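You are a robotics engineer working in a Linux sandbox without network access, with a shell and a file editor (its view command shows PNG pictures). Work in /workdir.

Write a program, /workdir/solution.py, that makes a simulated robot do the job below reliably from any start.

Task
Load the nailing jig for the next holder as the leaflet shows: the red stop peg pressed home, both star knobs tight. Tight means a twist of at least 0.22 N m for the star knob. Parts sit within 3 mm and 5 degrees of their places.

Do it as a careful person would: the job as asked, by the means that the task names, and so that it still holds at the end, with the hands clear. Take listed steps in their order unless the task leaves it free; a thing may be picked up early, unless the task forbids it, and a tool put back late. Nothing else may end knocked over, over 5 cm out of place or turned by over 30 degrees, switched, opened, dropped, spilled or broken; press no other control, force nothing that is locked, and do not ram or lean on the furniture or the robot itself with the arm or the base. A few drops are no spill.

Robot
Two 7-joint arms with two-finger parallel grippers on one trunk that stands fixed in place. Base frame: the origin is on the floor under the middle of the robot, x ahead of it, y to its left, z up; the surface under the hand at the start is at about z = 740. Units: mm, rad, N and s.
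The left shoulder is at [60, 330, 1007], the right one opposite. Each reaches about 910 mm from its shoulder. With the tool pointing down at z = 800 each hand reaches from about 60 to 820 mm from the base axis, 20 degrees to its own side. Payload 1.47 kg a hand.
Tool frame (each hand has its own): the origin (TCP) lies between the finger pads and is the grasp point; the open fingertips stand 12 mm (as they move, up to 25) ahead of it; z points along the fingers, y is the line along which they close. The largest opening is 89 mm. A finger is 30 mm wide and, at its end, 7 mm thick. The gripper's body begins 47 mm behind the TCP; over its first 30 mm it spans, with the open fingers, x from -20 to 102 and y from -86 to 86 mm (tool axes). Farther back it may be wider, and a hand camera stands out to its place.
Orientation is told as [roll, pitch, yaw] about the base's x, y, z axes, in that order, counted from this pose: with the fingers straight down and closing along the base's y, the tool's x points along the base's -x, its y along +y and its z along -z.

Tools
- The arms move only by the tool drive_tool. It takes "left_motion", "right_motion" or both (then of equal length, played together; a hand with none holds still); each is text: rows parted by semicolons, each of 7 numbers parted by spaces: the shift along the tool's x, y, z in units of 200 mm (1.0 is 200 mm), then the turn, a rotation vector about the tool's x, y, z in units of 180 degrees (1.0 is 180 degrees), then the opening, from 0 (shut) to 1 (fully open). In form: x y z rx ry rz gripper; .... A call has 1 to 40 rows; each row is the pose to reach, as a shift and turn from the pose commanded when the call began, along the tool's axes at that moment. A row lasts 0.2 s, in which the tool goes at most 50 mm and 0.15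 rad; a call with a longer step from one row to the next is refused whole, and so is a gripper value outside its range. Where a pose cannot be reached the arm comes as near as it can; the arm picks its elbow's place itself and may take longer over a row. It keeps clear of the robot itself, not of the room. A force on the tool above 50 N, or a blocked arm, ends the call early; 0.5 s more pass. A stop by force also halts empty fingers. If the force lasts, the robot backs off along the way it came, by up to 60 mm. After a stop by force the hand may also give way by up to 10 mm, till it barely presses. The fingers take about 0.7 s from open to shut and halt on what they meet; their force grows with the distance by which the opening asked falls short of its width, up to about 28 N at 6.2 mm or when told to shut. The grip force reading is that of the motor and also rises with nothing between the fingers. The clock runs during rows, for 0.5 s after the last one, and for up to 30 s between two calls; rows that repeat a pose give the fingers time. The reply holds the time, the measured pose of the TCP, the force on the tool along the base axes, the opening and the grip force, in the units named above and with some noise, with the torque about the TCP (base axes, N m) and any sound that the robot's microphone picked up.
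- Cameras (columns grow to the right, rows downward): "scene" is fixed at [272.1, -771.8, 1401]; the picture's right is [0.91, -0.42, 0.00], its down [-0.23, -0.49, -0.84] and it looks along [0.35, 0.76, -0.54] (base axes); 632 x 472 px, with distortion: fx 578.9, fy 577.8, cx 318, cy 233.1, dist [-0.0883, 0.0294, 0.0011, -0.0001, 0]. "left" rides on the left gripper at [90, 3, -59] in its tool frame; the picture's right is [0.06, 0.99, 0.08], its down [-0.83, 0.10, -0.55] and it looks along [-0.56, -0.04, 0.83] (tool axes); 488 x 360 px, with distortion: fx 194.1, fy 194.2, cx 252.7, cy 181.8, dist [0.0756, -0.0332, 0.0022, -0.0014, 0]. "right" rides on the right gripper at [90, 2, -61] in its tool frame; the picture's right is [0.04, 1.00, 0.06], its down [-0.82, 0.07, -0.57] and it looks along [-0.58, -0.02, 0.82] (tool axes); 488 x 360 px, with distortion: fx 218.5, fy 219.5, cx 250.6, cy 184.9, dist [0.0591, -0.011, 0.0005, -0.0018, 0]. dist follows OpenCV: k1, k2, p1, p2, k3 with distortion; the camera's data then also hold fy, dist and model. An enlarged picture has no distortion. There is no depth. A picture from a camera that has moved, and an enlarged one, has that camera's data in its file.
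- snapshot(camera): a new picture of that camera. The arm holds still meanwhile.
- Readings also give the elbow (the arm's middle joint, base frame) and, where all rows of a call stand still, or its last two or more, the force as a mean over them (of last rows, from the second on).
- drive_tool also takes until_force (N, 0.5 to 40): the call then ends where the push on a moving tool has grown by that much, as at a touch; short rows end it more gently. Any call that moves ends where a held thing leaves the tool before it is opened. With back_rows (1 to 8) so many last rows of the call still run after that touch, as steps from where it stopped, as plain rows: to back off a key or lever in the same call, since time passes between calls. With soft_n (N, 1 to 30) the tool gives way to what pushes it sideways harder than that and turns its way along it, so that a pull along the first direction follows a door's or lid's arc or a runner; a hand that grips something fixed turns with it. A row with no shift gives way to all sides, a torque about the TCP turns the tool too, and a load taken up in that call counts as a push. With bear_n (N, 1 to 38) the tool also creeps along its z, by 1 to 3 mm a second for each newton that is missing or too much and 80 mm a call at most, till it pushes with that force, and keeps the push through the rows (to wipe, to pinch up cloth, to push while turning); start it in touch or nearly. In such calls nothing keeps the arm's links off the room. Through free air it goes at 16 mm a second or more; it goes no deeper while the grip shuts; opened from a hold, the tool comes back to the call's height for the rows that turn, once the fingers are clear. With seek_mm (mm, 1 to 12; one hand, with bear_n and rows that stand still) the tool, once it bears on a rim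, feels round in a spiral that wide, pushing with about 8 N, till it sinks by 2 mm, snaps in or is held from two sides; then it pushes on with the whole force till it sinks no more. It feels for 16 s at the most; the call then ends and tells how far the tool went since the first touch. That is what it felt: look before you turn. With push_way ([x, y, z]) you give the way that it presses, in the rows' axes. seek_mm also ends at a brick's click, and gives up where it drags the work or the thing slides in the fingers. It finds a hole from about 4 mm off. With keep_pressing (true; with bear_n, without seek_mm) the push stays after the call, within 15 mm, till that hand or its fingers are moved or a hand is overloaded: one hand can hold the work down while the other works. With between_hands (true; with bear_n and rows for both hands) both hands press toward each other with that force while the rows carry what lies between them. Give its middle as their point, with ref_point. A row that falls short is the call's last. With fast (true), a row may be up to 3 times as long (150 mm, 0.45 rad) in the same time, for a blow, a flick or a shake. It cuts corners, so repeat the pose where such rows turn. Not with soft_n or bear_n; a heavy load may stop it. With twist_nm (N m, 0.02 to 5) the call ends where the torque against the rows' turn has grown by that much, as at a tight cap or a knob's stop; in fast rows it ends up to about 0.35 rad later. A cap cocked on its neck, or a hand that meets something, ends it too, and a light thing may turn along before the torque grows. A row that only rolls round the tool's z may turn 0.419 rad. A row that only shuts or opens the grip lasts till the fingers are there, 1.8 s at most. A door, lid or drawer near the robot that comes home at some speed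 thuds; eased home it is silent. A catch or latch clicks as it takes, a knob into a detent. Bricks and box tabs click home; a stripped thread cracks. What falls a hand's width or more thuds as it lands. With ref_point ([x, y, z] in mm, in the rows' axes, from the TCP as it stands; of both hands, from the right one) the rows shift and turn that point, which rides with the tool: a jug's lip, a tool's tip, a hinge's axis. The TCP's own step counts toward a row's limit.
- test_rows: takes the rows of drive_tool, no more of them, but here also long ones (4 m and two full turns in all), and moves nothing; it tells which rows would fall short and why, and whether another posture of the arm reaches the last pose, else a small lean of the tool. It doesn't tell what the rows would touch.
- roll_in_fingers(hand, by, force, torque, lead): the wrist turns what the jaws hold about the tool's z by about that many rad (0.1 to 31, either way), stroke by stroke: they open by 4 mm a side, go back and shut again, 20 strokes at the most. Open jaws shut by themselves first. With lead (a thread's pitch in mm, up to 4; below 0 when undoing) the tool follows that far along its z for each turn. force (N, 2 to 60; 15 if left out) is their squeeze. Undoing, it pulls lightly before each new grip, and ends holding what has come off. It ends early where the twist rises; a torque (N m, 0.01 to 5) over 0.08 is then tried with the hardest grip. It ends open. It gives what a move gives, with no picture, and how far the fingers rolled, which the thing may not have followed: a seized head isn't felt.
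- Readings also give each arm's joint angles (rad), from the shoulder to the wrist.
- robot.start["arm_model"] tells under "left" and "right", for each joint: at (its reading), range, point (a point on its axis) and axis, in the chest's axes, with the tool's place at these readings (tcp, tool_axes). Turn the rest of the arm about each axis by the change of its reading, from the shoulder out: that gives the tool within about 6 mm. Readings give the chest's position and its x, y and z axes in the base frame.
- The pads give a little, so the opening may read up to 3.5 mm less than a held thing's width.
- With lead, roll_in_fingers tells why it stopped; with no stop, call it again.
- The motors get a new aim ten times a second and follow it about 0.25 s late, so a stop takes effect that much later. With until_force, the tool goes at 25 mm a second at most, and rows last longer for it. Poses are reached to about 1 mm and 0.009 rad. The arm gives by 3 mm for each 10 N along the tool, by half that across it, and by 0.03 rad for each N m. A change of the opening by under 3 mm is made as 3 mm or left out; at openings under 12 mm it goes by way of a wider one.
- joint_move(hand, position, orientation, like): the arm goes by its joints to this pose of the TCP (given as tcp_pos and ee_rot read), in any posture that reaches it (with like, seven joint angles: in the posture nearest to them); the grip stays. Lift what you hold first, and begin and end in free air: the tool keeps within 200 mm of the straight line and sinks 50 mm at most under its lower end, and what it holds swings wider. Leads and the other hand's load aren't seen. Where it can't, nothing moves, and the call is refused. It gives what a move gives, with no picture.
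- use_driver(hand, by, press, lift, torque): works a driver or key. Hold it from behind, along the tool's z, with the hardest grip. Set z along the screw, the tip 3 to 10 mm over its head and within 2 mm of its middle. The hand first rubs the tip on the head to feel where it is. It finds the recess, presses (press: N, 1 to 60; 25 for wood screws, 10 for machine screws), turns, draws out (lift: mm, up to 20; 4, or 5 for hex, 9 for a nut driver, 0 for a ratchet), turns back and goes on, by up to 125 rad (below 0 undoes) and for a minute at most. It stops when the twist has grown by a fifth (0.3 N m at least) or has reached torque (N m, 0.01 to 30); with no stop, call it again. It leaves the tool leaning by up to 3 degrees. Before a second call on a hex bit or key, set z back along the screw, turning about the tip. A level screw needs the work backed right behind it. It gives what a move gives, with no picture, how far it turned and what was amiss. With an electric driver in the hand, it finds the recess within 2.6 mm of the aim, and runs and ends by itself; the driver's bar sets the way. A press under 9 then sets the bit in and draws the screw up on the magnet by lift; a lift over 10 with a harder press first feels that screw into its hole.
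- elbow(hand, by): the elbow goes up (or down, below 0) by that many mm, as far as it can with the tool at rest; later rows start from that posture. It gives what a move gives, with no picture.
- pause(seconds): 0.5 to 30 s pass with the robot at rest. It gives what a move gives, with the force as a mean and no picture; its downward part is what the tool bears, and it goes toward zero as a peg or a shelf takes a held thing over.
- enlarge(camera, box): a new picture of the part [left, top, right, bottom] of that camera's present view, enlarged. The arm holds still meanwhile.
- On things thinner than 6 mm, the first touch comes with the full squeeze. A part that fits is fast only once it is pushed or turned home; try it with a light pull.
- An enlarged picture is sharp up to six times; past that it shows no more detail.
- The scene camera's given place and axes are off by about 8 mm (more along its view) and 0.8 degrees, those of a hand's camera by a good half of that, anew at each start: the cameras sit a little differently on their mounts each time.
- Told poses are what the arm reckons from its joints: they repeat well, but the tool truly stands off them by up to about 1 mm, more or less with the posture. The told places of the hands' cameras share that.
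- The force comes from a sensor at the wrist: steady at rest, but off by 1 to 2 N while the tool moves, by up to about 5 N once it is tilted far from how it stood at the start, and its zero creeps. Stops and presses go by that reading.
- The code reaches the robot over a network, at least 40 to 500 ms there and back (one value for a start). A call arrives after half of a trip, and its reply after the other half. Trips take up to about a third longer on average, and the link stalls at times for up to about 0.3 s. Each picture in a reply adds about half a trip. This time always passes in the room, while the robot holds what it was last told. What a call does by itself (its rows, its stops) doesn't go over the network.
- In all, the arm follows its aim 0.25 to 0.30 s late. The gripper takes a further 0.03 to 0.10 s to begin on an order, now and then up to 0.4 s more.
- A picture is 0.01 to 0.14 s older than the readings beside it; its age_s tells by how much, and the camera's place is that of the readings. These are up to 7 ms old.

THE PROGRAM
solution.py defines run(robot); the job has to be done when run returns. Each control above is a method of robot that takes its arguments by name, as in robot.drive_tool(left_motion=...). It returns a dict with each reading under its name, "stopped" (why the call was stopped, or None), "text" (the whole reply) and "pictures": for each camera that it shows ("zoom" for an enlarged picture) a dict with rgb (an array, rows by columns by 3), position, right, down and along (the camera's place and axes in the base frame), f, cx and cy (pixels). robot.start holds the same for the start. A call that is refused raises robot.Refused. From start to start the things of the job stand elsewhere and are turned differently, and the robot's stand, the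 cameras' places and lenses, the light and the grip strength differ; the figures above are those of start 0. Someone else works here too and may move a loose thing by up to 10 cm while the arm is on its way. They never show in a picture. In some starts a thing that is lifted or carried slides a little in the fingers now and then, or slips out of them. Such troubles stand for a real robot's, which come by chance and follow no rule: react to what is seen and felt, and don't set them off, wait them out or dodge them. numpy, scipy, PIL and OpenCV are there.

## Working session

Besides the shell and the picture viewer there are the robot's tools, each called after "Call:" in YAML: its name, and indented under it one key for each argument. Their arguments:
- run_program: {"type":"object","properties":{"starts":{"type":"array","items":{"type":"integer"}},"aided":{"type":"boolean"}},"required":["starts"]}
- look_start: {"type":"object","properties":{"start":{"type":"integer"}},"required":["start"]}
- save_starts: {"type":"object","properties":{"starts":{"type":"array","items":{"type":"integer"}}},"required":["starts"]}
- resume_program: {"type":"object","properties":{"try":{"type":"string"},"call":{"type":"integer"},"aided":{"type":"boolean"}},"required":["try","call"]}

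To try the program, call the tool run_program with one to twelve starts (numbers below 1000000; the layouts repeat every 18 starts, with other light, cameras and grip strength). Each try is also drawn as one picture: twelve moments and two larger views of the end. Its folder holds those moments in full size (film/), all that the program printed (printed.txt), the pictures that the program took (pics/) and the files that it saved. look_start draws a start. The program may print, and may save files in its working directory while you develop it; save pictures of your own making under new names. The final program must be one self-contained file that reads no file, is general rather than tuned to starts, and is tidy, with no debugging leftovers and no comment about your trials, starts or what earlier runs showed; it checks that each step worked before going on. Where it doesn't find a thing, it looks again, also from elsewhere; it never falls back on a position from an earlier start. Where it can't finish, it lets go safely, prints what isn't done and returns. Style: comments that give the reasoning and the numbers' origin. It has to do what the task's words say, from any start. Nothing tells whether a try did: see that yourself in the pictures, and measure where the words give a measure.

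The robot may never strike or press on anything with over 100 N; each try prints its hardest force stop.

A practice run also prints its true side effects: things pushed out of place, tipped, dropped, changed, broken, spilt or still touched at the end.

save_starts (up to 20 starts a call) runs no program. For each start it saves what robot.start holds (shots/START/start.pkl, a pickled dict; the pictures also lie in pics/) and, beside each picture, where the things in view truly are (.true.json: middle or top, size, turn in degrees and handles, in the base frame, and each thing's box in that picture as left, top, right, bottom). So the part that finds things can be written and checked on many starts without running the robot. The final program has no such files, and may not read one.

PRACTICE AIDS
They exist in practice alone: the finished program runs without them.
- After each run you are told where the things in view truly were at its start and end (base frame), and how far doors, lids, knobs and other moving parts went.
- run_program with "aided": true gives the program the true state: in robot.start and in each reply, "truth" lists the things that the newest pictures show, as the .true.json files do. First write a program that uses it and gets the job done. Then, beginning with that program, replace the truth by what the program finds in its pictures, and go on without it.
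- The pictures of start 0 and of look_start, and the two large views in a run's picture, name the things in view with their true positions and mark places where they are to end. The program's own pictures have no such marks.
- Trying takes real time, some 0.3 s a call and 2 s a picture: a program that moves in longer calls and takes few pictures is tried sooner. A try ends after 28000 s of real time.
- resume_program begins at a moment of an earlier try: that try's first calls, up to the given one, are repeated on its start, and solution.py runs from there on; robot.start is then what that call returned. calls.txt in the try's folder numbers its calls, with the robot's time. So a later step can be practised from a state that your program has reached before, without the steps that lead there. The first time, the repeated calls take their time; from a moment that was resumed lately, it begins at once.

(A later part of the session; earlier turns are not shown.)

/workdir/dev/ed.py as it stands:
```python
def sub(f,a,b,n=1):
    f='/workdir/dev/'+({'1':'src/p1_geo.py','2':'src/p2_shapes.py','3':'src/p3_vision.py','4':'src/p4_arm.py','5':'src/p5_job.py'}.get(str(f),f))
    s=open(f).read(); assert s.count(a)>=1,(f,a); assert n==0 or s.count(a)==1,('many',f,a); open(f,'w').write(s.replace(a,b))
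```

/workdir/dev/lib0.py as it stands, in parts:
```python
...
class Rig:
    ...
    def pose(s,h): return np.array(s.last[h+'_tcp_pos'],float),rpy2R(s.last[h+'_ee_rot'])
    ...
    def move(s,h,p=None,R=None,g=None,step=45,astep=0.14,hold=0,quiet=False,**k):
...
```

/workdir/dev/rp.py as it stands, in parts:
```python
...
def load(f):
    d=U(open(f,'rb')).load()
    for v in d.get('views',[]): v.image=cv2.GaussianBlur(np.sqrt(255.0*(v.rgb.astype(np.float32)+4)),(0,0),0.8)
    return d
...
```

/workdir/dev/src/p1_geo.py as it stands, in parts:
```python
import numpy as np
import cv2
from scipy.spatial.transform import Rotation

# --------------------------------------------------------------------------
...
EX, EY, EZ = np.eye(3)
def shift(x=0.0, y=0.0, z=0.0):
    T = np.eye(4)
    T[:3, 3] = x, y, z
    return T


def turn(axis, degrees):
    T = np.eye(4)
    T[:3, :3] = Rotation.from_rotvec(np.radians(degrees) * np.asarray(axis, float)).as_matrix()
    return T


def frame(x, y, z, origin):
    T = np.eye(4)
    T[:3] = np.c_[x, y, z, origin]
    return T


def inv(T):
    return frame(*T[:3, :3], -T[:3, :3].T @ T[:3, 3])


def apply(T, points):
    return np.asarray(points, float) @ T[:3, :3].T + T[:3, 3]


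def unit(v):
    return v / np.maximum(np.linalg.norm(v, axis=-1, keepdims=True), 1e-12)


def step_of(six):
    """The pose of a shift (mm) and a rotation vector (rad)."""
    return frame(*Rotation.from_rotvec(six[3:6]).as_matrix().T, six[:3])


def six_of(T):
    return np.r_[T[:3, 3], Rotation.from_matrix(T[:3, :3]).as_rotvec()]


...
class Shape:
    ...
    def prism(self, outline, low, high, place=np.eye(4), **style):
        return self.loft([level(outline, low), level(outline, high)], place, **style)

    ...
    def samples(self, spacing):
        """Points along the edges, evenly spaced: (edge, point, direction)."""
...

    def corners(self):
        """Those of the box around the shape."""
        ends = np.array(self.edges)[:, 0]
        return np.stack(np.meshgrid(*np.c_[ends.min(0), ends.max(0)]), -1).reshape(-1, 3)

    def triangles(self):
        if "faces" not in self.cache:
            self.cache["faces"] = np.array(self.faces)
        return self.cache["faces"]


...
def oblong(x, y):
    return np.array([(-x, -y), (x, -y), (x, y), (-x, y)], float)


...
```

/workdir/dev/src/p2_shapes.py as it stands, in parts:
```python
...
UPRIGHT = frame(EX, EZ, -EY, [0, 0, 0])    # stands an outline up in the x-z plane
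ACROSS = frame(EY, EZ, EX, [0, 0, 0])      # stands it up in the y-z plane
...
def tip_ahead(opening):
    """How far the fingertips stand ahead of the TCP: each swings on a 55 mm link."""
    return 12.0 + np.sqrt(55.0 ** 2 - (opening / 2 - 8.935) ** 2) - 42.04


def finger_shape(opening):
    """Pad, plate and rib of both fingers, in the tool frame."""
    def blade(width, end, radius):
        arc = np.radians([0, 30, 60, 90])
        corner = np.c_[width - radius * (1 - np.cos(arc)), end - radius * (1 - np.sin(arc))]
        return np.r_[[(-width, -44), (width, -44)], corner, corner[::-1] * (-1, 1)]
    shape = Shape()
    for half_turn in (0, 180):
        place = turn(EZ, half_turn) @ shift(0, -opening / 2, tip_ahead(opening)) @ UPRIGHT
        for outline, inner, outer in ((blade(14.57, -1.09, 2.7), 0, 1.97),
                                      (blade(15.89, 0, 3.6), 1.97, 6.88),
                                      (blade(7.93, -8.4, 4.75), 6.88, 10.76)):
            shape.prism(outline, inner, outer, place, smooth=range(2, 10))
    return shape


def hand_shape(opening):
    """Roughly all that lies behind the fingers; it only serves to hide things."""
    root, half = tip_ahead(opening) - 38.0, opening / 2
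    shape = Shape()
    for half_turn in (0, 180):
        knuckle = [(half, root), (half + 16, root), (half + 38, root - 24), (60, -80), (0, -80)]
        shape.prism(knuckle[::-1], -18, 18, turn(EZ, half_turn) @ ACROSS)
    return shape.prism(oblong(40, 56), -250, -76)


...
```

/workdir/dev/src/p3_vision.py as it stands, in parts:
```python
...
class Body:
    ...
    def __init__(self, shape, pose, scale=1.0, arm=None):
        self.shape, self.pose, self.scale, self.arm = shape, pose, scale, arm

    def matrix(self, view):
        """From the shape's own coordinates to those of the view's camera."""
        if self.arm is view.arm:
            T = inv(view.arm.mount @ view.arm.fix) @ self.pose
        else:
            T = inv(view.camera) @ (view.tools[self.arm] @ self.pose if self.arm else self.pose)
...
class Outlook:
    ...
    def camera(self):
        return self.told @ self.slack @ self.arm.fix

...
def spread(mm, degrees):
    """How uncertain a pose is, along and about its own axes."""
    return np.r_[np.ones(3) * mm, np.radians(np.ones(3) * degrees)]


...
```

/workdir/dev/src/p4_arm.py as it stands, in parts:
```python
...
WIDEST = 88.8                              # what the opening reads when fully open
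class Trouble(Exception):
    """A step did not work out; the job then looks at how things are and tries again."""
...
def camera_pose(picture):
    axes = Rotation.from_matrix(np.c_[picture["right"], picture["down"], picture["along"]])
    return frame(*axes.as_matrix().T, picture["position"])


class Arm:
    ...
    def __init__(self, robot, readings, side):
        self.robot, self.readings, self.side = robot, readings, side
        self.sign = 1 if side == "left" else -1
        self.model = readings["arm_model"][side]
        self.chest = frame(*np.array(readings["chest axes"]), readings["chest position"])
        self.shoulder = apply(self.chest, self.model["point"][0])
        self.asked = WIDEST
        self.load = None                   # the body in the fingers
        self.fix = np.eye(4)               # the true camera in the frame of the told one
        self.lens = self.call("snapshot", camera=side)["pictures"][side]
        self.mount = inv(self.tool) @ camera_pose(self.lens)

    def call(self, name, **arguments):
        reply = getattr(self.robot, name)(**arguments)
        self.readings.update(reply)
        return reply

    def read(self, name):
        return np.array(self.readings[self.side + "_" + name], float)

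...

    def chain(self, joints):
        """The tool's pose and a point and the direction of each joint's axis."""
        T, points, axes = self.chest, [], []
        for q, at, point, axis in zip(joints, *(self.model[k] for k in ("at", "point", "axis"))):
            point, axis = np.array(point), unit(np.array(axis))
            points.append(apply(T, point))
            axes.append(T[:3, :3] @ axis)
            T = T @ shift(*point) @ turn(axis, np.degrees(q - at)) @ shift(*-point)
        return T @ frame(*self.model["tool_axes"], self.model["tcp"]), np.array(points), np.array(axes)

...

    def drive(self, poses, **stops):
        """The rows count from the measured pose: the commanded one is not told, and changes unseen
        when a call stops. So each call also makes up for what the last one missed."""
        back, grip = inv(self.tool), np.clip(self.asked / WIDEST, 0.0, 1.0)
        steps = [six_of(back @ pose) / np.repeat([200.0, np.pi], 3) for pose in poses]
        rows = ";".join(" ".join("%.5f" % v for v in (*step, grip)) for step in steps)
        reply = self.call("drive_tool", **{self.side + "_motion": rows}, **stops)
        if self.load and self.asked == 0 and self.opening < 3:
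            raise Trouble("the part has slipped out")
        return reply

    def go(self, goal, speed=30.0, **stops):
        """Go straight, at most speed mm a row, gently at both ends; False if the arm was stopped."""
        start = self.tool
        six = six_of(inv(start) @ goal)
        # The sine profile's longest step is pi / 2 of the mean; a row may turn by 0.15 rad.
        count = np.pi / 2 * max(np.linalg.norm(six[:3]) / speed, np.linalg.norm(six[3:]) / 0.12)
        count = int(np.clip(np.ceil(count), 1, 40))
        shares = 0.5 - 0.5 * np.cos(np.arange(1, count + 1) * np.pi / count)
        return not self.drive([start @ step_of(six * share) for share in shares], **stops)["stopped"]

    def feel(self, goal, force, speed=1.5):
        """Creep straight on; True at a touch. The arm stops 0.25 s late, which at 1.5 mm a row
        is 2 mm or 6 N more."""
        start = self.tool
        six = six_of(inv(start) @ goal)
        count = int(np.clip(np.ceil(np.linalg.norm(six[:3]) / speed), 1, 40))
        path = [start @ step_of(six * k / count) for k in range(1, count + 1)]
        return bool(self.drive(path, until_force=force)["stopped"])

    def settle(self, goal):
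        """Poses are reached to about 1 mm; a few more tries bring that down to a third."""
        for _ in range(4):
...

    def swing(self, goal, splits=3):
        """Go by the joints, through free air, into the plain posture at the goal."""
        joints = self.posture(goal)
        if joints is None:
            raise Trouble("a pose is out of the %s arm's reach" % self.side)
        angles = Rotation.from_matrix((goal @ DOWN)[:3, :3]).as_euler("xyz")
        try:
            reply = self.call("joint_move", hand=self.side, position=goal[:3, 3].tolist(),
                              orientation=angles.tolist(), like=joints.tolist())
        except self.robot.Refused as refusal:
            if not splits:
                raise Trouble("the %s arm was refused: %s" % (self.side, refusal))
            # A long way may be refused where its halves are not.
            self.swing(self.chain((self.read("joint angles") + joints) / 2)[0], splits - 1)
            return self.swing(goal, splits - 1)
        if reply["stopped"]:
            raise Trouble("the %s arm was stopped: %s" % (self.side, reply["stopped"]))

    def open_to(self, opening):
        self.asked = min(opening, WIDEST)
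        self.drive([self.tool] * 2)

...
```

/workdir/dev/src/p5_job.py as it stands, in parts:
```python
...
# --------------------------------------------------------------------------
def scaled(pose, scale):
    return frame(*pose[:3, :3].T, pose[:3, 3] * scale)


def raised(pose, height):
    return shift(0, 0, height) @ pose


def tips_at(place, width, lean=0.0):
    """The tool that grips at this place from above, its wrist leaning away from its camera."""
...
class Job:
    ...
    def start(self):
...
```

View /workdir/dev/a.png

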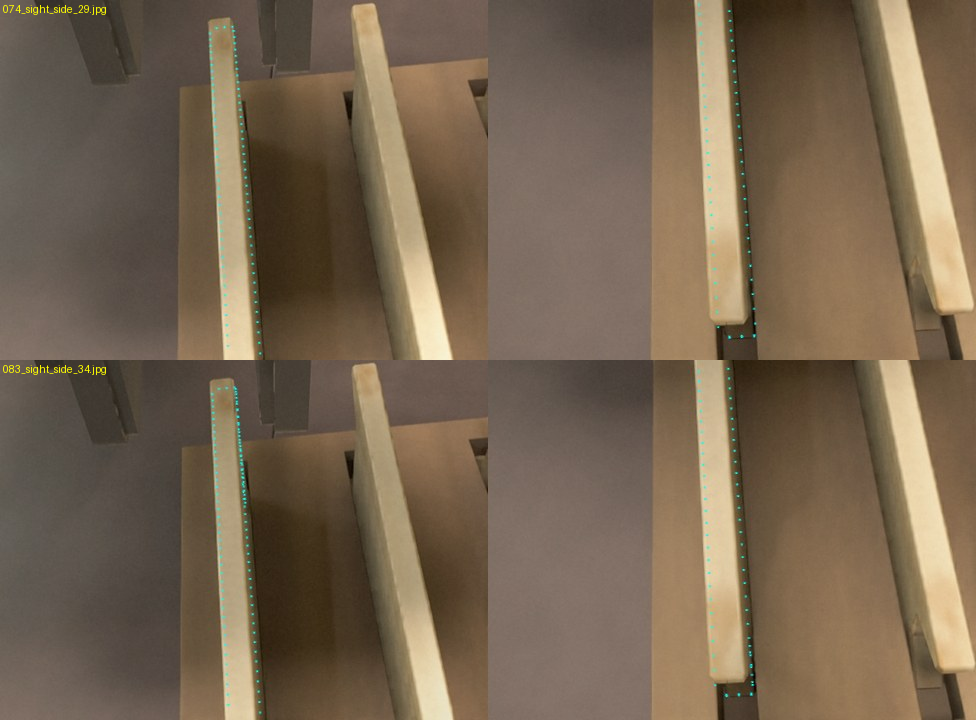

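```bash
cd /workdir/runs; for r in 015_start1 015_start3 014_start0 013_start0; do echo $r; grep -h 'load_peg' $r/printed.txt | tail -8 | cut -c1-230; grep -h '^left \|support' $r/printed.txt | tr '\n' ';' | cut -c1-1100; echo; done; sed -n '200,204p' 015_start2/calls.txt | cut -c1-600
```

```text
015_start1
   #202 t312 l drive<feel<lower<load_peg [610.9  28.5 844.8] yaw 1.1 F [ 0.1  0.  -0.1] M [ 0.05 -0.07 -0.02] op 36.8 gf 25.1 {'until_force': 8} stopped in row 14 (left hand): TOUCH
   #203 t314 l drive<open_to<release<load_peg [610.2  27.9 844.9] yaw 1.1 F [ 0.  -0.1 -0.5] M [ 0.01 -0.01 -0.02] op 48.0 gf 0.0  
   #204 t316 l drive<go<release<load_peg [610.3  28.2 885. ] yaw 1.1 F [-0.3 -0.1 -0.4] M [ 0.02 -0.06 -0.02] op 48.0 gf 0.2  
   #205 t318 l drive<open_to<load_peg<run [610.3  28.3 884.5] yaw 1.1 F [-0.5 -0.4 -0.4] M [ 0.06 -0.09 -0.02] op 0.0 gf 18.1  
   #206 t321 l drive<feel<load_peg<run [612.2  28.5 868.7] yaw 1.1 F [-0.6 -0.2  0.4] M [ 0.05 -0.04 -0.02] op 0.0 gf 18.0 {'until_force': 3} stopped in row 14 (left hand): TOUCH
   #207 t325 l drive<load_peg<run<<module> [613.4  23.5 863.2] yaw 1.5 F [-13.8   4.   37.8] M [0.26 0.81 0.05] op 0.0 gf 18.9 {'bear_n': 38} heard: snap
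   #208 t326 l drive<go<load_peg<run [611.2  30.1 863.1] yaw 1.2 F [-2.  -1.8  4.4] M [ 0.    0.02 -0.02] op 0.0 gf 18.3  
   #209 t328 l drive<open_to<load_peg<run [611.2  29.9 862.6] yaw 1.2 F [-0.3 -0.2  0. ] M [ 0.03 -0.06 -0.02] op 59.5 gf 0.0  
left 1.0720768623295953;core support 0.56 off [0.49 0.44 0.4 ] [ 0.27 -0.07 -0.02];left -3.0715055525836306;far side slat support 0.70 off [-0.38 -2.1  -0.22] [ 0.22 -0.37 -0.09];left 0.07726449878987296;near side slat support 0.81 off [ 0.58  0.25 -0.74] [-0.08 -0.01 -0.16];left 0.6261383502503577;face slat support 0.69 off [ 0.44 -0.04  0.49] [ 0.55  0.68 -0.06];left 4.926781051463308;peg support 0.72 off [ 0.   -0.01 -0.24] [-0.48 -0.08  0.51];left 1.7154547501711477;guide support 0.77 off [0.05 0.61 1.64] [-0.15 -0.02  0.07];left 7.681784500684557;left 5.1890135962231625;left 3.0816384445686253;left knob support 0.56 off [-0.08  0.01  1.24] [ 1.07 -0.24 80.5 ];left 7.772629375832025;left 9.376489153429247;left 9.376489153429247;left 9.376489153429247;

015_start3
   #219 t279 l drive<feel<lower<load_peg [596.5  22.9 837.6] yaw 1.5 F [ 1.4 -0.3 -0.5] M [-0.07 -0.11  0.03] op 36.8 gf 27.4 {'until_force': 8} stopped in row 14 (left hand): TOUCH
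   #220 t280 l drive<open_to<release<load_peg [595.6  23.4 837.8] yaw 1.5 F [-0.3  0.1 -0.1] M [-0.02 -0.04  0.02] op 47.6 gf 0.0  
   #221 t282 l drive<go<release<load_peg [595.9  23.5 878.1] yaw 1.5 F [-0.1  0.1 -0.1] M [-0.03 -0.01  0.01] op 47.6 gf 0.0  
   #222 t283 l drive<open_to<load_peg<run [595.8  23.5 877.9] yaw 1.5 F [-0.3  0.2  0. ] M [-0.03 -0.04  0.01] op 0.0 gf 21.7  
   #223 t287 l drive<feel<load_peg<run [596.8  22.9 861.2] yaw 1.5 F [-0.4  0.4  0.7] M [-0.04 -0.03  0.01] op 0.0 gf 21.4 {'until_force': 3} stopped in row 14 (left hand): TOUCH
   #224 t290 l drive<load_peg<run<<module> [599.5  17.9 856.4] yaw 1.0 F [-11.8   3.5  38.9] M [0.13 0.82 0.01] op 0.0 gf 22.2 {'bear_n': 38} heard: snap
   #225 t291 l drive<go<load_peg<run [596.1  26.  856.6] yaw 1.4 F [ 1.4 -2.3  4.4] M [-0.07 -0.09  0.01] op 0.0 gf 21.3  
   #226 t293 l drive<open_to<load_peg<run [596.1  26.7 857.2] yaw 1.4 F [-0.1  0.1  0.2] M [-0.02 -0.02  0.02] op 59.7 gf 0.0  
left 0.3096640445240837;core support 0.54 off [-0.17  0.56  0.32] [0.36 0.11 0.05];left 0.7517363000357591;far side slat support 0.64 off [0.47 0.94 0.45] [0.13 0.27 0.18];left 0.4097988440117888;near side slat support 0.84 off [ 0.8   0.47 -0.31] [-0.14  0.15 -0.13];left 0.9000422811851649;face slat support 0.76 off [-0.69 -0.49  0.15] [0.18 0.86 0.15];left 4.37898824523279;peg support 0.73 off [ 0.06  0.03 -0.03] [0.05 0.4  0.78];left 1.8997759638540401;guide support 0.74 off [-0.51  0.31  1.56] [ 0.18 -0.05 -0.12];left 8.001100880554077;left 6.301639033630295;left 5.900894075780002;left knob support 0.27 off [1.8  0.21 3.42] [ 0.35 -0.62 45.95];left 8.07671227207436;left 3.3803805481744575;left 1.975589318318498;right knob support 0.60 off [0.1  0.02 1.83] [  -0.28    0.67 -138.85];

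014_start0
   #198 t337 l drive<go<load_peg<run [474.3 113.7 872.9] yaw 28.6 F [ 0.1 -0.3 -0.1] M [ 0.04 -0.01 -0.01] op 38.9 gf 27.7  
   #199 t338 l drive<go<load_peg<run [474.7 113.7 876.8] yaw 28.6 F [ 0.  -0.4 -0.2] M [ 0.06  0.   -0.02] op 38.9 gf 27.6  
   #203 t344 l swing<travel<lower<load_peg [587.   -3.3 969.1] yaw -1.3 F [ 0.3 -0.3 -0.6] M [ 0.03  0.04 -0.01] op 38.9 gf 27.9  
   #207 t351 l drive<go<lower<load_peg [587.2  -3.  871.3] yaw -1.2 F [ 0.6 -0.8  0. ] M [ 0.1   0.1  -0.01] op 38.9 gf 27.8 {'until_force': 8} 
   #214 t362 l drive<feel<lower<load_peg [588.6  -3.8 845.6] yaw -1.2 F [ 0.5 -0.6  0.2] M [0.06 0.04 0.  ] op 38.9 gf 28.0 {'until_force': 8} stopped in row 23 (left hand): TOUCH
   #215 t366 l drive<load_peg<run<<module> [593.5  -4.5 820.7] yaw -1.1 F [-9.7  6.9 34.9] M [ 0.23  0.03 -0.03] op 38.1 gf 26.6 {'bear_n': 36} heard: snap
   #216 t368 l drive<open_to<release<load_peg [593.5  -4.4 820.7] yaw -1.1 F [-0.2 -0.9  0.4] M [ 0.11 -0.04 -0.01] op 50.0 gf 0.1  
   #217 t370 l drive<go<release<load_peg [588.8  -3.4 834.2] yaw -1.1 F [ 0.4 -0.5  0.1] M [ 0.06  0.07 -0.01] op 49.1 gf 0.1  
left 4.968691705783044;left -19.839441729431996;peg support 0.11 off [  1.15   7.67 -20.23] [1.9  0.47 0.33];left -3.5627765646962644;guide support 0.79 off [-0.52 -0.99 -5.98] [0.16 0.02 0.08];left 7.310930421188573;left 3.6335105584644225;left 0.7045697672236884;left knob support 0.09 off [0.56 1.52 0.46] [-0.1   1.11 57.25];left 8.223756286926687;left 3.9306053780762795;left 1.1250171353023006;right knob support 0.07 off [0.07 1.16 0.21] [ -1.15  -0.35 -57.93];

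013_start0
   #179 t306 r swing<travel<park<load_peg [ 419.9 -259.6 1060.6] yaw -60.0 F [0.1 0.4 0.2] M [-0.06  0.02  0.01] op 88.8 gf 0.0  
   #183 t312 l drive<open_to<pick<load_peg [ 499.9  200.3 1060.1] yaw 0.0 F [ 0.2 -0.1  0.4] M [0.   0.02 0.  ] op 64.0 gf 0.1  
   #184 t314 l swing<travel<pick<load_peg [473.5 112.4 892.9] yaw 28.4 F [ 0.1 -0.1  0.3] M [ 0.    0.02 -0.01] op 64.0 gf 0.1  
   #187 t316 l drive<go<pick<load_peg [475.3 113.7 878.7] yaw 28.8 F [ 0.4 -0.3  0.3] M [0.04 0.06 0.  ] op 64.0 gf 0.1 {'until_force': 5} 
   #194 t326 l drive<feel<pick<load_peg [474.2 113.4 844.4] yaw 28.8 F [ 0.4 -0.6  0.2] M [ 0.08  0.05 -0.01] op 64.0 gf 0.1 {'until_force': 5} 
   #196 t332 l drive<go<load_peg<run [476.  111.8 873.4] yaw 28.7 F [ 0.  -0.3  0.2] M [ 0.05  0.   -0.01] op 0.0 gf 21.8  stopped in row 14 (left hand): the held thing left the tool; the commanded pose is now the measured one
  File "solution.py", line 1122, in load_peg
left 0.5930858770531131;face slat support 0.66 off [0.72 0.55 0.75] [ 0.23  0.41 -0.02];

200 262.1 s drive_tool
201 265.7 s drive_tool
202 266.7 s drive_tool
203 268.3 s drive_tool
204 268.4 s enlarge
```

```bash
cd /workdir; python - <<'E'
import json,glob,pickle,numpy as np
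d=json.load(open(glob.glob('shots/4/pics/*scene*.true.json')[0]))
print(json.dumps(d)[:1500])
s=pickle.load(open('shots/4/start.pkl','rb'))
print([k for k in s]); print(s['arm_model']['left']['range'])
import sys; sys.path.insert(0,'dev')
exec(open('dev/src/p1_geo.py').read()); 
from scipy.spatial.transform import Rotation
for i in range(0,18,2):
    s=pickle.load(open(f'shots/{i}/start.pkl','rb'))
    out=[]
    for side in('left','right'):
        p=s['pictures'][side]; R=Rotation.from_euler('xyz',s[side+'_ee_rot']).as_matrix()@np.diag([-1,1,-1.])
        out.append((np.round(R.T@(np.array(p['position'])-s[side+'_tcp_pos'])).tolist(),np.round(R.T@np.array(p['along']),2).tolist(),round(p['f'])))
    print(i,out)
E
```

```text
{"time_s": 0.0, "things": [{"name": "side slat", "centre": [673.0, 186.0, 771.0], "size": [155.0, 7.0, 66.0], "yaw": -96.0, "tilt": 7, "foot_top_z": [729.0, 813.0], "box": [219, 191, 257, 220]}, {"name": "side slat", "centre": [717.0, 180.0, 771.0], "size": [155.0, 7.0, 66.0], "yaw": 84.0, "tilt": 7, "foot_top_z": [729.0, 813.0], "box": [227, 185, 266, 211]}, {"name": "tapered core", "centre": [517.0, -302.0, 768.0], "size": [119.0, 76.0, 58.0], "yaw": -135.0, "tilt": 0, "foot_top_z": [739.0, 797.0], "box": [356, 284, 371, 318]}, {"name": "face slat", "centre": [628.0, 191.0, 788.0], "size": [157.0, 96.0, 7.0], "yaw": 84.0, "tilt": 90, "foot_top_z": [734.0, 843.0], "box": [208, 198, 251, 230]}, {"name": "nail guide", "centre": [709.0, -330.0, 753.0], "size": [171.0, 96.0, 28.0], "yaw": -115.0, "tilt": 0, "foot_top_z": [739.0, 767.0], "box": [367, 235, 413, 284]}, {"name": "stop peg", "centre": [532.0, 121.0, 796.0], "size": [39.0, 39.0, 96.0], "yaw": 51.0, "tilt": 0, "foot_top_z": [748.0, 844.0], "box": [225, 229, 238, 250]}, {"name": "star knob",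 "centre": [492.0, -40.0, 748.0], "size": [35.0, 35.0, 17.0], "yaw": -114.0, "tilt": 0, "foot_top_z": [739.0, 756.0], "box": [267, 272, 279, 284]}, {"name": "star knob", "centre": [514.0, -137.0, 748.0], "size": [35.0, 35.0, 17.0], "yaw": -91.0, "tilt": 0, "foot_top_z": [739.0, 756.0], "box": [301, 279, 311, 290]}, {"name": "peg block", "centre": [532.0, 121.0, 750.0], "size": [52.0, 52.0, 22.0], "yaw": -124.0, "tilt": 0, "foot_top_z
['stopped', 'text', 'time', 'left_tcp_pos', 'left_ee_rot', 'left_ft_force', 'left_moment', 'left_opening', 'left_gripper_force', 'left_joint angles', 'left_elbow', 'right_tcp_pos', 'right_ee_rot', 'right_ft_force', 'right_moment', 'right_opening', 'right_gripper_force', 'right_joint angles', 'right_elbow', 'chest position', 'chest axes', 'pictures', 'arm_model']
[[-3.05433, 3.05433], [-2.02458, 2.05949], [-3.05433, 3.05433], [-0.05236, 3.15905], [-3.05433, 3.05433], [-1.65806, 3.10669], [-3.05433, 3.05433]]
0 [([89.0, 2.0, -60.0], [-0.56, -0.03, 0.83], 194), ([90.0, 1.0, -61.0], [-0.58, -0.02, 0.82], 218)]
2 [([84.0, -6.0, -62.0], [-0.48, -0.04, 0.88], 169), ([89.0, 3.0, -64.0], [-0.5, -0.03, 0.87], 208)]
4 [([90.0, 1.0, -62.0], [-0.53, 0.04, 0.85], 187), ([91.0, -4.0, -61.0], [-0.58, 0.03, 0.82], 184)]
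6 [([82.0, -6.0, -60.0], [-0.59, 0.05, 0.81], 219), ([89.0, 2.0, -59.0], [-0.56, 0.02, 0.83], 174)]
8 [([90.0, 1.0, -65.0], [-0.52, 0.03, 0.86], 194), ([87.0, -0.0, -63.0], [-0.49, -0.01, 0.87], 198)]
10 [([89.0, -6.0, -63.0], [-0.46, -0.01, 0.89], 203), ([93.0, -6.0, -62.0], [-0.52, 0.06, 0.85], 208)]
12 [([87.0, -5.0, -64.0], [-0.57, 0.02, 0.82], 182), ([87.0, -7.0, -62.0], [-0.55, 0.03, 0.83], 166)]
14 [([89.0, -3.0, -66.0], [-0.45, -0.0, 0.89], 206), ([96.0, -7.0, -64.0], [-0.53, -0.07, 0.85], 189)]
16 [([90.0, -4.0, -66.0], [-0.48, 0.03, 0.88], 199), ([90.0, -5.0, -63.0], [-0.53, -0.05, 0.85], 186)]
```

```bash
cd /workdir; python - <<'E'
import json,glob,pickle,numpy as np
for i in range(18):
    d=json.load(open(glob.glob(f'shots/{i}/pics/*scene*.true.json')[0]))
    if i==0: print([t['name'] for t in d['things']], [k for k in d])
    print(i,' '.join('%s(%d,%d;%d)'%(t['name'].split()[-1][:5] if 'slat' not in t['name'] else t['name'][:4],*t['centre'][:2],t['yaw']) for t in d['things'] if t['name'] not in('side slat','face slat','stop peg')))
E
cat dev/off.py | head -40; cat dev/util.py | head -30
```

```text
['side slat', 'side slat', 'tapered core', 'face slat', 'nail guide', 'stop peg', 'star knob', 'star knob', 'peg block'] ['time_s', 'things']
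0 core(560,-251;-83) guide(689,-293;-99) knob(465,6;-91) knob(467,-121;-114) block(476,114;-60)
1 core(535,-209;-56) guide(708,-209;-99) knob(491,-23;-94) knob(506,-111;-90) block(509,168;-61)
2 core(518,-234;-81) guide(727,-285;-84) knob(482,-19;-91) knob(604,-230;-105) block(482,123;-126) slat(583,295;-87)
3 core(480,-187;-73) guide(719,-225;-78) knob(440,-23;-46) knob(597,-178;-61) block(533,88;-55) slat(633,314;-96)
4 core(517,-302;-135) guide(709,-330;-115) knob(492,-40;-114) knob(514,-137;-91) block(532,121;-124)
5 core(582,-315;-107) guide(720,-287;-79) knob(496,-23;-81) knob(479,-117;-70) block(486,107;-126) slat(657,236;-91)
6 core(549,-179;-98) guide(752,-173;-70) knob(567,68;-103) knob(538,-57;-108) block(478,191;-43) slat(635,256;-79)
7 core(591,-217;-92) guide(723,-269;-105) knob(473,-38;-80) knob(497,-101;-70) block(522,34;-64) slat(607,258;-76)
8 core(541,-238;-113) guide(682,-240;-73) knob(503,-5;-52) knob(547,-31;-86) block(468,134;-126)
9 core(508,-288;-95) guide(657,-292;-90) knob(453,-52;-105) knob(422,-152;-77) block(511,14;-107)
10 core(570,-253;-66) guide(756,-203;-91) knob(483,-18;-104) knob(548,-28;-52) block(486,87;-60)
11 core(529,-230;-102) guide(707,-275;-79) knob(481,-39;-71) knob(449,-111;-84) block(460,16;-84) slat(559,263;-118)
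12 core(550,-304;-54) guide(708,-322;-97) knob(577,-185;-121) knob(480,-125;-86) block(477,54;-89) slat(609,242;-81)
13 core(469,-276;-111) guide(671,-345;-98) knob(502,-56;-105) knob(467,-168;-108) block(508,59;-96) slat(645,223;-68)
14 core(597,-177;-82) guide(760,-233;-116) knob(517,-16;-78) knob(484,-111;-98) block(532,145;-43)
15 core(526,-290;-93) guide(703,-281;-59) knob(500,-30;-133) knob(483,-99;-98) block(482,89;-103) slat(642,262;-111)
16 core(577,-196;-90) guide(743,-204;-88) knob(533,3;-93) knob(507,-108;-124) block(552,140;-49)
17 core(563,-223;-87) guide(730,-235;-67) knob(507,8;-118) knob(492,-73;-142) block(531,65;-96)
# offline helpers: rebuild Views from saved shots
import pickle,time,json,sys
exec(''.join(open('/workdir/dev/src/'+f).read() for f in('p1_geo.py','p2_shapes.py','p3_vision.py','p4_arm.py')))
from util import mont
np.set_printoptions(precision=2,suppress=True,linewidth=170)
class FA:
    def __init__(s,side): s.side=side; s.fix=np.eye(4); s.mount=None
def load(path):
    S=pickle.load(open(path,'rb')); arms={h:FA(h) for h in('left','right')}; out=[]
    for d in S:
        for h,a in arms.items(): a.tool=d['tools'][h]; a.opening=d['openings'][h]
        a=arms[d['hand']]
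        if a.mount is None: a.mount=inv(a.tool)@camera_pose(d); a.lens=d
        v=View(a,list(arms.values()),d); v.tag=d['tag']; out.append(v)
    return arms,out
def draw(v,bodies,sc=1,others=()):
    im=cv2.resize((255*(v.rgb/255)**.8).astype(np.uint8),None,fx=sc,fy=sc,interpolation=cv2.INTER_CUBIC)
    for b in bodies:
        _,q,uv,t=v.visible(b,[*bodies,*others],2.)
        for p in (uv+.5)*sc-.5: cv2.circle(im,(int(p[0]*16),int(p[1]*16)),8,(0,255,255),-1,cv2.LINE_AA,4)
    return im
def truth(i):
    T={}
    for c in ('scene','left','right'):
        for t in json.load(open(f'/workdir/shots/{i}/pics/000_{c}.true.json'))['things']: T[(t['name'],)+tuple(t['centre'])]=t
    return list(T.values())
import pickle,numpy as np,cv2
from PIL import Image
def mont(ims,nc,out,flip=True,labels=None):
    h=max(i.shape[0] for i in ims);w=max(i.shape[1] for i in ims)
    W=np.zeros((h*((len(ims)+nc-1)//nc),w*nc,3),np.uint8)
    for k,i in enumerate(ims):
        i=np.ascontiguousarray(i[::-1,::-1] if flip else i).copy()
        if labels is not None: cv2.putText(i,str(labels[k]),(4,16),0,0.55,(255,255,0),1,cv2.LINE_AA)
        W[k//nc*h:k//nc*h+i.shape[0],k%nc*w:k%nc*w+i.shape[1]]=i
    Image.fromarray(W).save(out,quality=92)
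def proj(s,P):
    C=np.c_[s['right'],s['down'],s['along']]; q=(np.asarray(P)-s['position'])@C
    x,y=q[...,0]/q[...,2],q[...,1]/q[...,2]
    if 'dist' in s:
        k1,k2,p1,p2,k3=s['dist']; r=x*x+y*y; k=1+k1*r+k2*r*r
        x,y=x*k+2*p1*x*y+p2*(r+2*x*x),y*k+p1*(r+2*y*y)+2*p2*x*y
    return np.stack([s['cx']+s['f']*x,s['cy']+s.get('fy',s['f'])*y],-1)
def ortho(s,O,U,V,ur,vr,res,grid=10):
    u=np.arange(ur[0],ur[1],res);v=np.arange(vr[1],vr[0],-res)
    P=np.array(O)+u[None,:,None]*np.array(U)+v[:,None,None]*np.array(V)
    m=proj(s,P).astype(np.float32)
    im=cv2.remap(s['rgb'],m[...,0],m[...,1],cv2.INTER_CUBIC)
    if grid:
        o=im.copy()
        for a in range(int(np.ceil(ur[0]/grid))*grid,int(ur[1]),grid):
            x=int(round((a-ur[0])/res)); cv2.line(o,(x,0),(x,im.shape[0]),(0,255,255) if a%(5*grid) else (255,255,255),1)
        for a in range(int(np.ceil(vr[0]/grid))*grid,int(vr[1]),grid):
            y=int(round((vr[1]-a)/res)); cv2.line(o,(0,y),(im.shape[1],y),(0,255,255) if a%(5*grid) else (255,255,255),1)
        im=cv2.addWeighted(im,.8,o,.2,0)
        for a in range(int(np.ceil(ur[0]/grid/2))*grid*2,int(ur[1]),grid*2): cv2.putText(im,str(a),(int((a-ur[0])/res)-8,im.shape[0]-4),0,.38,(255,255,0),1,cv2.LINE_AA)
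```

```bash
cd /workdir/dev; cp -r src src_v1; python - <<'E'
from ed import sub
sub(1,'''import numpy as np
import cv2
from scipy.spatial.transform import Rotation
''','''from collections import namedtuple
from functools import lru_cache

import cv2
import numpy as np
from scipy.spatial import cKDTree
from scipy.spatial.transform import Rotation
''')
sub(1,'''def unit(v):''','''def scaled(pose, scale):
    return frame(*pose[:3, :3].T, pose[:3, 3] * scale)


def raised(pose, height):
    return shift(0, 0, height) @ pose


def unit(v):''')
sub(1,'''    def corners(self):''','''    def surface(self, spacing):
        """Points about spacing apart, all over the faces and along the edges."""
        if ("surface", spacing) not in self.cache:
            origin, a, b = self.triangles().transpose(1, 0, 2)
            a, b = a - origin, b - origin
            areas = np.cumsum(np.linalg.norm(np.cross(a, b), axis=1)) / (2 * spacing ** 2)
            count = np.arange(int(areas[-1]))
            face = np.searchsorted(areas, count + 0.5)
            u, v = np.outer([0.754878, 0.569840], count) % 1     # the R2 sequence spreads evenly
            u, v = np.where(u + v > 1, [1 - u, 1 - v], [u, v])[..., None]
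            edges = self.samples(spacing)
            self.cache["surface", spacing] = np.r_[origin[face] + u * a[face] + v * b[face],
                                                   edges["point"][~edges["smooth"]]]
        return self.cache["surface", spacing]

    def corners(self):''')
sub(2,'''def finger_shape(opening):''','''@lru_cache(maxsize=200)
def finger_shape(opening):''')
sub(2,'''def hand_shape(opening):
    """Roughly all that lies behind the fingers; it only serves to hide things."""
    root, half = tip_ahead(opening) - 38.0, opening / 2
    shape = Shape()
    for half_turn in (0, 180):
        knuckle = [(half, root), (half + 16, root), (half + 38, root - 24), (60, -80), (0, -80)]
        shape.prism(knuckle[::-1], -18, 18, turn(EZ, half_turn) @ ACROSS)
    return shape.prism(oblong(40, 56), -250, -76)
''','''@lru_cache(maxsize=200)
def hand_shape(opening):
    """Roughly the knuckles, the palm and the wrist."""
    root, half = tip_ahead(opening) - 38.0, opening / 2
    shape = Shape()
    for half_turn in (0, 180):
        knuckle = [(half, root), (half + 16, root), (half + 38, root - 24), (62, -80), (0, -80)]
        shape.prism(knuckle[::-1], -18, 18, turn(EZ, half_turn) @ ACROSS)
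    return shape.prism(oblong(20, 36), -76, -47).prism(oblong(40, 56), -250, -76)


def camera_shape(x, y, z):
    """The hand's camera with its lens at this place, and the bracket that runs to the wrist."""
    outline = [(x + 14, z + 11), (x - 15, z - 6), (40, -150), (40, -190), (x + 38, z - 25)]
    return Shape().prism(outline, -18, 18, shift(0, y, 0) @ UPRIGHT)
''')
sub(3,'''        self.shape, self.pose, self.scale, self.arm = shape, pose, scale, arm

''','''        self.shape, self.pose, self.scale, self.arm = shape, pose, scale, arm
        self.play = spread(2.5, 2)         # how far off the pose may be when it is next looked at

    def surface(self, spacing):
        return apply(self.pose, self.shape.surface(spacing) * self.scale)

''')
sub(4,'''        self.mount = inv(self.tool) @ camera_pose(self.lens)
''','''        self.mount = inv(self.tool) @ camera_pose(self.lens)
        self.camera = camera_shape(*self.mount[:3, 3])
        self.aim = self.tool               # the pose last commanded, as far as it is known
''')
sub(4,'''    def chain(self, joints):''','''    def outline(self, opening):
        """Points on the fingers, and on the rest of the hand, in the tool frame."""
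        opening = round(2 * opening) / 2
        return (finger_shape(opening).surface(2.5),
                np.r_[hand_shape(opening).surface(6.0), self.camera.surface(6.0)])

    def chain(self, joints):''')
s=open('src/p4_arm.py').read()
a=s.index('    def drive(self'); b=s.index('    def swing(self')
s=s[:a]+'''    def drive(self, poses, **stops):
        """Rows count from the commanded pose, which is not told. It is reckoned along, and drawn
        a little toward the measured pose, which strays from it by some 0.5 mm at each move."""
        back, grip = inv(self.aim), np.clip(self.asked / WIDEST, 0.0, 1.0)
        steps = [six_of(back @ pose) / np.repeat([200.0, np.pi], 3) for pose in poses]
        rows = ";".join(" ".join("%.5f" % v for v in (*step, grip)) for step in steps)
        reply = self.call("drive_tool", **{self.side + "_motion": rows}, **stops)
        miss = six_of(inv(poses[-1]) @ self.tool)
        lost = reply["stopped"] or np.abs(miss / spread(2.5, 1.5)).max() > 1
        self.aim = self.tool if lost else poses[-1] @ step_of(0.25 * miss)
        if self.load and self.asked == 0 and self.opening < 3:
            raise Trouble("the part has slipped out")
        return reply

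    def go(self, goal, speed=30.0, **stops):
        """Go straight, at most speed mm a row, gently at both ends; False if the arm was stopped."""
        six = six_of(inv(self.aim) @ goal)
        # The sine profile's longest step is pi / 2 of the mean; a row may turn by 0.15 rad.
        count = np.pi / 2 * max(np.linalg.norm(six[:3]) / speed, np.linalg.norm(six[3:]) / 0.12)
        count = int(np.clip(np.ceil(count), 1, 40))
        shares = 0.5 - 0.5 * np.cos(np.arange(1, count + 1) * np.pi / count)
        return not self.drive([self.aim @ step_of(six * share) for share in shares], **stops)["stopped"]

    def feel(self, goal, force, speed=1.5):
        """Creep straight on; True at a touch. The arm stops 0.25 s late, which at 1.5 mm a row
        is 2 mm or 6 N more."""
        six = six_of(inv(self.aim) @ goal)
        count = int(np.clip(np.ceil(np.linalg.norm(six[:3]) / speed), 1, 40))
        path = [self.aim @ step_of(six * k / count) for k in range(1, count + 1)]
        return bool(self.drive(path, until_force=force)["stopped"])

'''+s[b:]
open('src/p4_arm.py','w').write(s)
sub(4,'''        if reply["stopped"]:
            raise Trouble("the %s arm was stopped: %s" % (self.side, reply["stopped"]))
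''','''        self.aim = self.tool if reply["stopped"] else goal
        if reply["stopped"]:
            raise Trouble("the %s arm was stopped: %s" % (self.side, reply["stopped"]))
''')
sub(4,'''self.drive([self.tool] * 2)''','''self.drive([self.aim] * 2)''')
E
grep -h 'swing<' ../runs/015_start[123]/printed.txt | grep 'survey' | awk '{print $3,$5,$6,$7,$8,$9,$10}' | tr -d '[]' | python -c "
import sys,numpy as np
R={'l':[],'r':[]}
for l in sys.stdin:
    w=l.split(); R[w[0]].append([float(x) for x in w[1:4]])
for k in R: print(k,np.mean(R[k],0),np.std(R[k],0),len(R[k]))"
```

```text
l [ 500.07777778  199.99444444 1059.85555556] [0.32584174 0.33742855 0.26920092] 18
r [ 500.14705882 -199.89411765 1060.00588235] [0.24038608 0.30768698 0.38112926] 17
```

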